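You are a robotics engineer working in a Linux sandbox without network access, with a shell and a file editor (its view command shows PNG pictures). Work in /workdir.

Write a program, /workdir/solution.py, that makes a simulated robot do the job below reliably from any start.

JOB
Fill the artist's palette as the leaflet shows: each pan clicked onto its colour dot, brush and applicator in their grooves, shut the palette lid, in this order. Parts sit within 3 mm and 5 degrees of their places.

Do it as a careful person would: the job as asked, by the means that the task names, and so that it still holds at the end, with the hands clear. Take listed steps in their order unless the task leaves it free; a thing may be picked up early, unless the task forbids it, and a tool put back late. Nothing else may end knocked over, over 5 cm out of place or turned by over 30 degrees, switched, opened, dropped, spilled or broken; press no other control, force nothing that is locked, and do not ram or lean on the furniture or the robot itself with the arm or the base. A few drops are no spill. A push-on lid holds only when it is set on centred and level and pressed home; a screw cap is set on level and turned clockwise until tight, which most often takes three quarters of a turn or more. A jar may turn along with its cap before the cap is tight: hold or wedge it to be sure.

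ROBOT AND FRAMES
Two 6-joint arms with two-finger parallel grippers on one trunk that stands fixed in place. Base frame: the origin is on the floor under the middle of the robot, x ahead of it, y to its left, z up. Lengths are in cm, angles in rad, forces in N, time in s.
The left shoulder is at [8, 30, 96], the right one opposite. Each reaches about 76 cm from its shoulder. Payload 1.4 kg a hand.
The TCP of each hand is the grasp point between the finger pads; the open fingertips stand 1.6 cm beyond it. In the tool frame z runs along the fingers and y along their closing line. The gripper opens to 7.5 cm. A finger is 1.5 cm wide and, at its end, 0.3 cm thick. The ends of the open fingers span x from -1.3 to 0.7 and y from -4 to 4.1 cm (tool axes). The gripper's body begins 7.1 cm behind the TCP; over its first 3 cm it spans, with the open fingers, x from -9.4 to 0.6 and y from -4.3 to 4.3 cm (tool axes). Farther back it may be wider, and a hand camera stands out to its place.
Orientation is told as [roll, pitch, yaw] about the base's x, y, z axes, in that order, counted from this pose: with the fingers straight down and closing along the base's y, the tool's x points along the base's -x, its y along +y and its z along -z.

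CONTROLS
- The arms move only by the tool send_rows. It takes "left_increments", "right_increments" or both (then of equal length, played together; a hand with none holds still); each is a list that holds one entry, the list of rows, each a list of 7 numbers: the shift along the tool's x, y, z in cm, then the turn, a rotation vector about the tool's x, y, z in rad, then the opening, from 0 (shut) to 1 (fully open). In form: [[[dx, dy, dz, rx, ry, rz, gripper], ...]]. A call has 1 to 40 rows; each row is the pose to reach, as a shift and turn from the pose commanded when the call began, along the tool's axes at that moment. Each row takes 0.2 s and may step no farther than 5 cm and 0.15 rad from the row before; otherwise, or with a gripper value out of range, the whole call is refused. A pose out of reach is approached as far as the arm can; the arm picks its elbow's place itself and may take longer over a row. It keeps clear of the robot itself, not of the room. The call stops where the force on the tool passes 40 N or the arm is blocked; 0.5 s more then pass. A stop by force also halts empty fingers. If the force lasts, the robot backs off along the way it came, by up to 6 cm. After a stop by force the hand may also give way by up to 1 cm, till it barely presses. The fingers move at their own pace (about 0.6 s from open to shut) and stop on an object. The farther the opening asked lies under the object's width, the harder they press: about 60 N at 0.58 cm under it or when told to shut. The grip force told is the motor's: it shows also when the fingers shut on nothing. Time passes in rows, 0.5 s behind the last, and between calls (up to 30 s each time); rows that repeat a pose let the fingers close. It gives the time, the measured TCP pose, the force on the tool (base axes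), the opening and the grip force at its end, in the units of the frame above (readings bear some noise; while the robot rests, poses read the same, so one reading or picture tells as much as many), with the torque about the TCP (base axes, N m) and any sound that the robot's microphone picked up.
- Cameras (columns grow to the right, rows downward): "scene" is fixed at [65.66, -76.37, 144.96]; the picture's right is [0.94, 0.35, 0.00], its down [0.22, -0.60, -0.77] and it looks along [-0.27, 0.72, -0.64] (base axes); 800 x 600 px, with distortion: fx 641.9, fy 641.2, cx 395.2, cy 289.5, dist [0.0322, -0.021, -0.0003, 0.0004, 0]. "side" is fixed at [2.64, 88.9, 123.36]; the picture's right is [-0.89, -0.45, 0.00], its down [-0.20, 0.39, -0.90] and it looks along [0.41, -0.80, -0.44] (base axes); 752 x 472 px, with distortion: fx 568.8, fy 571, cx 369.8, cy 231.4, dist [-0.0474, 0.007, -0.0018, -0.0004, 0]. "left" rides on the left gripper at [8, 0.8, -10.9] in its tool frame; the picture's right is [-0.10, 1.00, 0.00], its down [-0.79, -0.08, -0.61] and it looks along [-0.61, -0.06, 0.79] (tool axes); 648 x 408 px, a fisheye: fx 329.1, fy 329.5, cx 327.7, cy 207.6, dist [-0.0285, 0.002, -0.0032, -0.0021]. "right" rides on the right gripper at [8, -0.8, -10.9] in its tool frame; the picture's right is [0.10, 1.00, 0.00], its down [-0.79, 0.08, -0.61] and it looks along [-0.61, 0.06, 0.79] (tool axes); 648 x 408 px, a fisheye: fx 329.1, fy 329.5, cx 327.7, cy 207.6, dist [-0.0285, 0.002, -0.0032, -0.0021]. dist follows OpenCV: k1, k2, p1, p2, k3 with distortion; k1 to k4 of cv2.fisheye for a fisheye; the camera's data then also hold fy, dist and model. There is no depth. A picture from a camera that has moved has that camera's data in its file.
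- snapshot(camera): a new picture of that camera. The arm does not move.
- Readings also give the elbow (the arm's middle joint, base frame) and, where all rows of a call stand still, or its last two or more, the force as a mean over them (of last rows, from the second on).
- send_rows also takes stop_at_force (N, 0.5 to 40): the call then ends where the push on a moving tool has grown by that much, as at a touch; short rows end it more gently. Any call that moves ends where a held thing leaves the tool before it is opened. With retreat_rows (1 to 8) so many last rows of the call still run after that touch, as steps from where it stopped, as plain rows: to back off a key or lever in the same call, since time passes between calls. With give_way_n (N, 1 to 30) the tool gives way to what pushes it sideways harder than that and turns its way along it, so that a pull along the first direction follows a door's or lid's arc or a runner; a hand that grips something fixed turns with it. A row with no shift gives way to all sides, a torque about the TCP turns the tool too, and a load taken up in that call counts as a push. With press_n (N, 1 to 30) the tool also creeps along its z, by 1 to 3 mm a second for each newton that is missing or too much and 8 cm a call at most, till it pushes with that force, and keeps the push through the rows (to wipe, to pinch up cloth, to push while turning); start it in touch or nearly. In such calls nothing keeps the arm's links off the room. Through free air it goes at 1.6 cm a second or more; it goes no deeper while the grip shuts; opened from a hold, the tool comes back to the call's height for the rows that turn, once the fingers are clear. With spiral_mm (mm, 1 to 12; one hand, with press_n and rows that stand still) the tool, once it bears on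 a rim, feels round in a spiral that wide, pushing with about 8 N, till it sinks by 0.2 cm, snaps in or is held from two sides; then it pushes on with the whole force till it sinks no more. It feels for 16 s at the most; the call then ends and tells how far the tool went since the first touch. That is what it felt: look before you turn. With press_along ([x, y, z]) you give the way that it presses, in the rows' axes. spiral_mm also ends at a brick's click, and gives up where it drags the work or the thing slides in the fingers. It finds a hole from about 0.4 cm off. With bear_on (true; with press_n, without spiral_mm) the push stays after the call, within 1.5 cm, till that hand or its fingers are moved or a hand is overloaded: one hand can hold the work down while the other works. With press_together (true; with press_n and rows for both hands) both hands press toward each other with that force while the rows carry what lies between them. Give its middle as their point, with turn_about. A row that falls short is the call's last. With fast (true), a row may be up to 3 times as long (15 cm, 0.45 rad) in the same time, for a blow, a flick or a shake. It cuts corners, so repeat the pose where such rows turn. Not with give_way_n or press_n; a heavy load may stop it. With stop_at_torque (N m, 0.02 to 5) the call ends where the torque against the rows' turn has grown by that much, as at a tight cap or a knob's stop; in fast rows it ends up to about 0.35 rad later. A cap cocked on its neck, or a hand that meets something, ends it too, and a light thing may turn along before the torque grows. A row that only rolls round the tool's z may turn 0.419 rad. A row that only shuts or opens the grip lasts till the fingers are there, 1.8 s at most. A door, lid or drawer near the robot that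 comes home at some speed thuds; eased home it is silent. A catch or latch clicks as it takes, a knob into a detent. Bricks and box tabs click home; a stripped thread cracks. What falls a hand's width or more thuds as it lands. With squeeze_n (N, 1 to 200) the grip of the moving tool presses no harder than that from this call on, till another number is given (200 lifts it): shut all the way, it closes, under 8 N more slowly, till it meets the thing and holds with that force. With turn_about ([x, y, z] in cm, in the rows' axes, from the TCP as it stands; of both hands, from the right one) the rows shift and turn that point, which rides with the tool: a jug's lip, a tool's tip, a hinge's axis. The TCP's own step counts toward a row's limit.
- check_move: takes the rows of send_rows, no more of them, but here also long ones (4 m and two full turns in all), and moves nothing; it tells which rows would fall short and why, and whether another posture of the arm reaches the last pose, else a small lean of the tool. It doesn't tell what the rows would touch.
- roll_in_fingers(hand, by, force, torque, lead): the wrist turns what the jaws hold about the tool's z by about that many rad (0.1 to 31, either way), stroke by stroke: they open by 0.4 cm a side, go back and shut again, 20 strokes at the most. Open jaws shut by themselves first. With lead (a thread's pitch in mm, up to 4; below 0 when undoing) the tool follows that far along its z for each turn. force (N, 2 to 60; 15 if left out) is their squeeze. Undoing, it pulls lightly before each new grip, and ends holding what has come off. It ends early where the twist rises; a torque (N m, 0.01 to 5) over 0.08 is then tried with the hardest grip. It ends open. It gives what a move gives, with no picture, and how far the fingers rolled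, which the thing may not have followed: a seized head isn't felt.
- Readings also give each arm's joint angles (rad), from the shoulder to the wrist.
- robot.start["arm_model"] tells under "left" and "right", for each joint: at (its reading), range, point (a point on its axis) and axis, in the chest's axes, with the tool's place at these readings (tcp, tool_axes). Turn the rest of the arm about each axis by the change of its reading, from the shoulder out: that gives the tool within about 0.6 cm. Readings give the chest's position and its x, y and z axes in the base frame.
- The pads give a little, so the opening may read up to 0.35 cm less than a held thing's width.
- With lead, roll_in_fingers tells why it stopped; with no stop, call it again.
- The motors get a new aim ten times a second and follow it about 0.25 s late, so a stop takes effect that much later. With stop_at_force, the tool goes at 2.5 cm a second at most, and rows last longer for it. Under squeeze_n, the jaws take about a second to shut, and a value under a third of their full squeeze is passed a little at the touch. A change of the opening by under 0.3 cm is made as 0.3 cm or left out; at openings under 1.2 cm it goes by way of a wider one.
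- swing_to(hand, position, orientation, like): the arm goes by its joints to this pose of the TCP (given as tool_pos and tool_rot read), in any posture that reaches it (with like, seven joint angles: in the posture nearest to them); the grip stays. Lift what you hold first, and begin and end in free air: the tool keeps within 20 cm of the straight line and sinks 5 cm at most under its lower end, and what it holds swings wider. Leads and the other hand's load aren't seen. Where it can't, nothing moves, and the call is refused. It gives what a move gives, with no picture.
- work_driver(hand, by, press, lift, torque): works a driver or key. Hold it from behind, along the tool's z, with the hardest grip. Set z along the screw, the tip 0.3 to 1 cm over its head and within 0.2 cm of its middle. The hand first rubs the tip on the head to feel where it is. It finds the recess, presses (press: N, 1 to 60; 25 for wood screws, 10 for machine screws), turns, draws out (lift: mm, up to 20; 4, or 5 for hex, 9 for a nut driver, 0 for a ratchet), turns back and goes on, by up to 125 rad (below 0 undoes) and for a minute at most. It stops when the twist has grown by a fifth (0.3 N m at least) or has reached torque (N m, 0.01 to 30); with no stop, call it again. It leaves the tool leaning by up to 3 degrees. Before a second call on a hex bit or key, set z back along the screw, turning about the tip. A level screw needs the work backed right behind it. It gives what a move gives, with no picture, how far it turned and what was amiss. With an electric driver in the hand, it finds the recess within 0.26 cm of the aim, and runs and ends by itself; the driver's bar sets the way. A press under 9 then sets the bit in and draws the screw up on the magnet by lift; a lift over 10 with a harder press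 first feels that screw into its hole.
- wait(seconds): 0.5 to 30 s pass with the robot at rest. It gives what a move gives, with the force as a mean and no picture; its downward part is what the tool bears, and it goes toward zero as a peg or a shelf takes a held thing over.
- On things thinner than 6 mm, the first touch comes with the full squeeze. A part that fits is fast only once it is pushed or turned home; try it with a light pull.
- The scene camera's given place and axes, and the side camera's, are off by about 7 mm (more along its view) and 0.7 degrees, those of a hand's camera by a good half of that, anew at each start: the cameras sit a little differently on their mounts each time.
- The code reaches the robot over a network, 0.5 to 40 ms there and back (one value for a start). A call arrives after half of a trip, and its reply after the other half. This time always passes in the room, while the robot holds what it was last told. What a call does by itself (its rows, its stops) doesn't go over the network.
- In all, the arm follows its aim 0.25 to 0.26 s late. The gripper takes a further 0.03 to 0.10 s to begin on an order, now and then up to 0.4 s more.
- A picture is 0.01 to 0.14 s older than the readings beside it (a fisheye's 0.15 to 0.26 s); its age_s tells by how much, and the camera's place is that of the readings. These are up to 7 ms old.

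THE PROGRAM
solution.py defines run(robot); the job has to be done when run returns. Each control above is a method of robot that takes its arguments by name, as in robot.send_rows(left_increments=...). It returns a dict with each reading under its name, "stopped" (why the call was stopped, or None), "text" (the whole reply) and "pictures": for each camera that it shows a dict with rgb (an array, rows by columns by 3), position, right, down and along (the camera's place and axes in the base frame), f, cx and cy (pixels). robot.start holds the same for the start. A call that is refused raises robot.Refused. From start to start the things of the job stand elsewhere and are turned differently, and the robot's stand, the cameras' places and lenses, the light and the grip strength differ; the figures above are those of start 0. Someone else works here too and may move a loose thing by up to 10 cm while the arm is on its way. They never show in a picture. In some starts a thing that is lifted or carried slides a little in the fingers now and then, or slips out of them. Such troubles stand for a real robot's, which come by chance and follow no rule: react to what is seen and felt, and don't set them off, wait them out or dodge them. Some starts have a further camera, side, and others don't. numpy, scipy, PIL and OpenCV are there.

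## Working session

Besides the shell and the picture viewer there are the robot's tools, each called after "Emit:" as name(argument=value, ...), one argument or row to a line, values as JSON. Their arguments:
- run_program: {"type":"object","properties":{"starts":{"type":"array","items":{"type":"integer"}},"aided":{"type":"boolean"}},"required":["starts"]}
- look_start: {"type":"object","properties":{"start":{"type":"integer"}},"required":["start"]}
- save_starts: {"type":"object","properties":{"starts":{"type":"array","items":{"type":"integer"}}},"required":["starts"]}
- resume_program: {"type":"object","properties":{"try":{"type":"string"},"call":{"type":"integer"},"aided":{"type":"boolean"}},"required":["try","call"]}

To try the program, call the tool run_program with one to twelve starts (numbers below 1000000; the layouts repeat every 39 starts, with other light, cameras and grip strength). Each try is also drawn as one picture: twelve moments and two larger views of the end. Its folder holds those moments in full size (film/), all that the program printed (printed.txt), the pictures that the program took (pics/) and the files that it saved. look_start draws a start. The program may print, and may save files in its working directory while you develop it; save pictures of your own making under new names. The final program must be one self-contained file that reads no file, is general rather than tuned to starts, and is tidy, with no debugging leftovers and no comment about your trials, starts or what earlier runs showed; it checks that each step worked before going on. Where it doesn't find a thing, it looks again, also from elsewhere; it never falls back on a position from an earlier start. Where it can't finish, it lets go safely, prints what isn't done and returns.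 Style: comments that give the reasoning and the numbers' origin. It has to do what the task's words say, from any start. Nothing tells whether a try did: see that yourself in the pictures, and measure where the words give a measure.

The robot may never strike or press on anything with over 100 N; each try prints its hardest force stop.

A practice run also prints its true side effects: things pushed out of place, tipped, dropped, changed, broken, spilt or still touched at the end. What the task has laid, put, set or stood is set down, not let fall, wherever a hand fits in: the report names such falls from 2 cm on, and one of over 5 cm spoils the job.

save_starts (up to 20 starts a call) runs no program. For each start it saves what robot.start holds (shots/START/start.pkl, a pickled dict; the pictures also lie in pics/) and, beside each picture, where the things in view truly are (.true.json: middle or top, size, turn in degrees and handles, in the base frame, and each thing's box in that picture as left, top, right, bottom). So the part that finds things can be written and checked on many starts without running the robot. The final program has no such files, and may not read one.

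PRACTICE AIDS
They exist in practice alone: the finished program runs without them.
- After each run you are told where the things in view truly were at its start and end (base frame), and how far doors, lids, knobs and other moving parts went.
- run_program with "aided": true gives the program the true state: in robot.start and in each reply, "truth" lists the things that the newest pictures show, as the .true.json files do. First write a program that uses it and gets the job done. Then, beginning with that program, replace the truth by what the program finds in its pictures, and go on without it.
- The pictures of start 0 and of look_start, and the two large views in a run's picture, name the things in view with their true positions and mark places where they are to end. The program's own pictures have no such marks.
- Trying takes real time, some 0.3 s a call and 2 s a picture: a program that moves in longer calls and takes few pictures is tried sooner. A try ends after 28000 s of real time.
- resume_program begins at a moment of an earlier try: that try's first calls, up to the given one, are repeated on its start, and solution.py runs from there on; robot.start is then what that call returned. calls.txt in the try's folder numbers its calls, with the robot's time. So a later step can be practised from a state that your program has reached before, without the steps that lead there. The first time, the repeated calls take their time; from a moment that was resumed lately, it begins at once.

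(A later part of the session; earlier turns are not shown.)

```bash
cd /workdir && ls runs/050_start471/film runs/050_start471/pics | tail -30; python - <<'E'
import glob,cv2,numpy as np
for s in (471,473,475):
    fs=sorted(glob.glob(f'runs/050_start{s}/film/*.png'))
    print(s,[ (f.split('/')[-1],cv2.imread(f).shape) for f in fs[-3:]])
E
```

```text
633_left.json
633_left.png
639_left.json
639_left.png
641_left.json
641_left.png
644_left.json
644_left.png
648_left.json
648_left.png
652_left.json
652_left.png
657_left.json
657_left.png
665_right.json
665_right.png
666_scene.json
666_scene.png
667_side.json
667_side.png
670_right.json
670_right.png
674_right.json
674_right.png
682_left.json
682_left.png
683_scene.json
683_scene.png
684_side.json
684_side.png
471 [('09_1012s.png', (400, 640, 3)), ('10_1248s.png', (400, 640, 3)), ('11_1322s.png', (400, 640, 3))]
473 [('09_1228s.png', (400, 640, 3)), ('10_1518s.png', (400, 640, 3)), ('11_1629s.png', (400, 640, 3))]
475 [('09_1076s.png', (400, 640, 3)), ('10_1259s.png', (400, 640, 3)), ('11_1418s.png', (400, 640, 3))]
```

View /workdir/runs/050_start471/film.png

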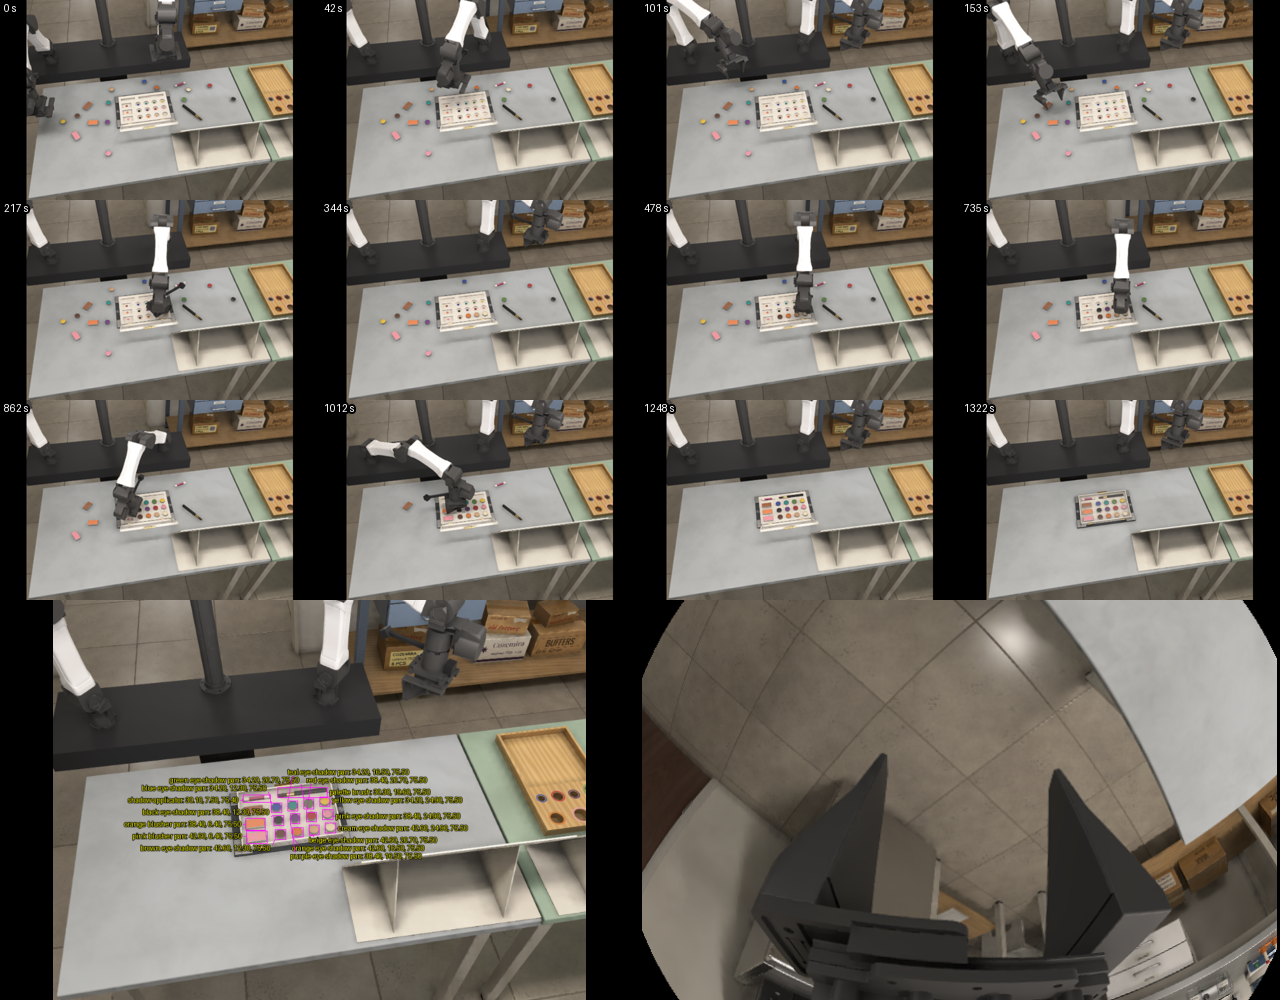

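```bash
cd /workdir && python - <<'E'
import glob,cv2,numpy as np
ims=[]
for s in (471,473,475):
    fs=sorted(glob.glob(f'runs/050_start{s}/pics/*_scene.png'),key=lambda f:int(f.split('/')[-1].split('_')[0]))
    im=cv2.imread(fs[-1])
    hsv=cv2.cvtColor(im,cv2.COLOR_BGR2HSV)
    print(s,fs[-1],im.shape)
    ims.append(cv2.resize(im,(800,600)))
cv2.imwrite('w/m2.png',np.hstack(ims))
E
```

```text
471 runs/050_start471/pics/683_scene.png (600, 800, 3)
473 runs/050_start473/pics/806_scene.png (600, 800, 3)
475 runs/050_start475/pics/710_scene.png (600, 800, 3)
```

View /workdir/w/m2.png

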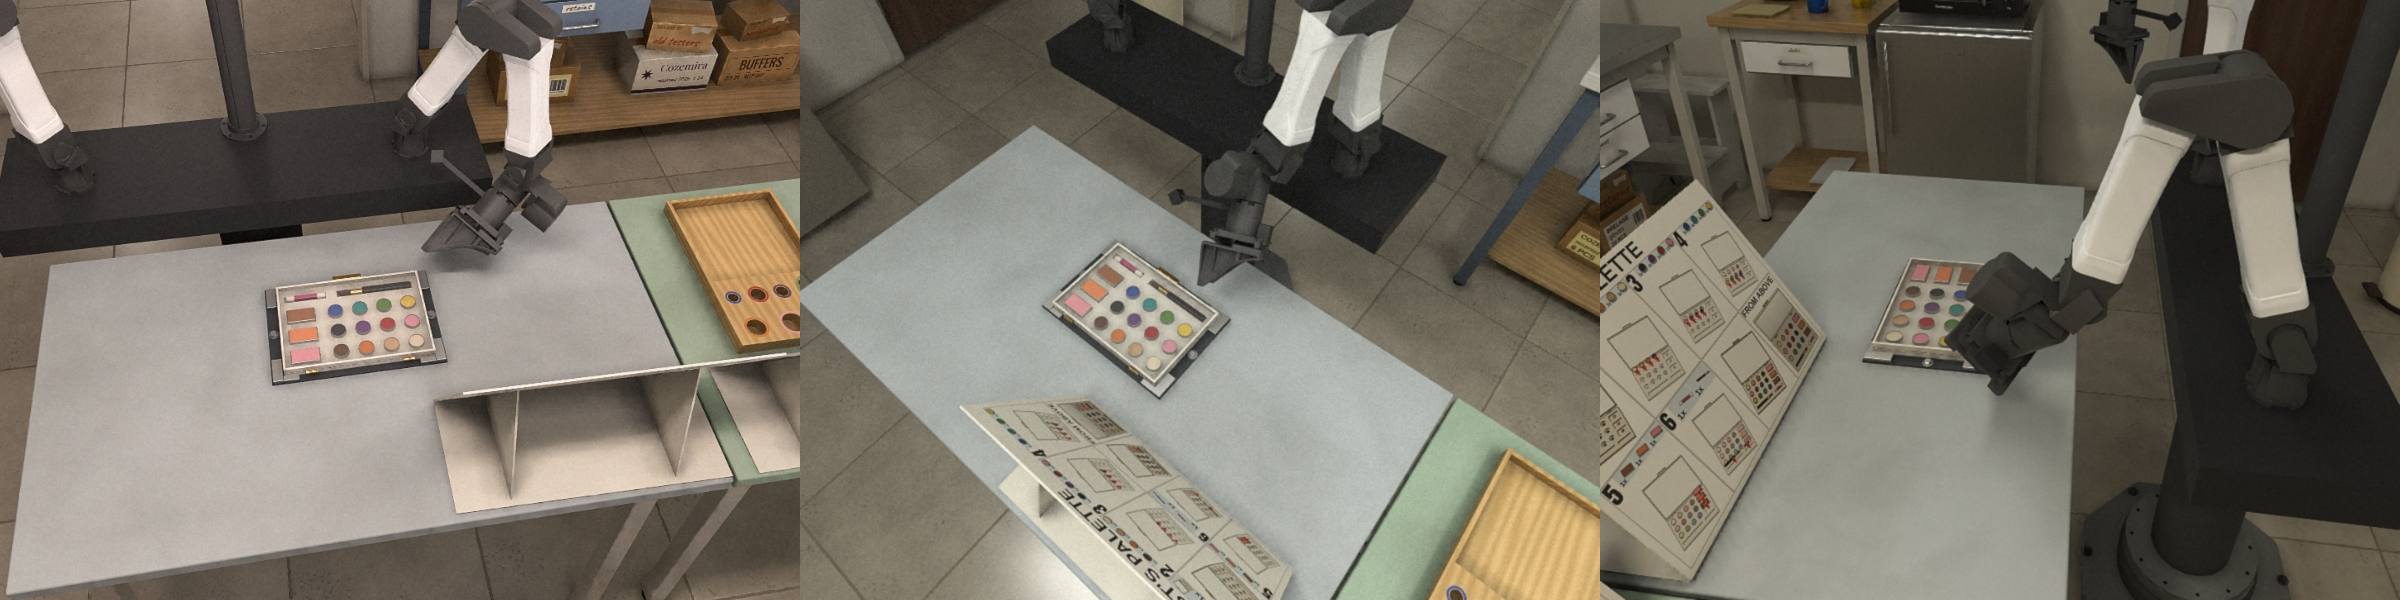

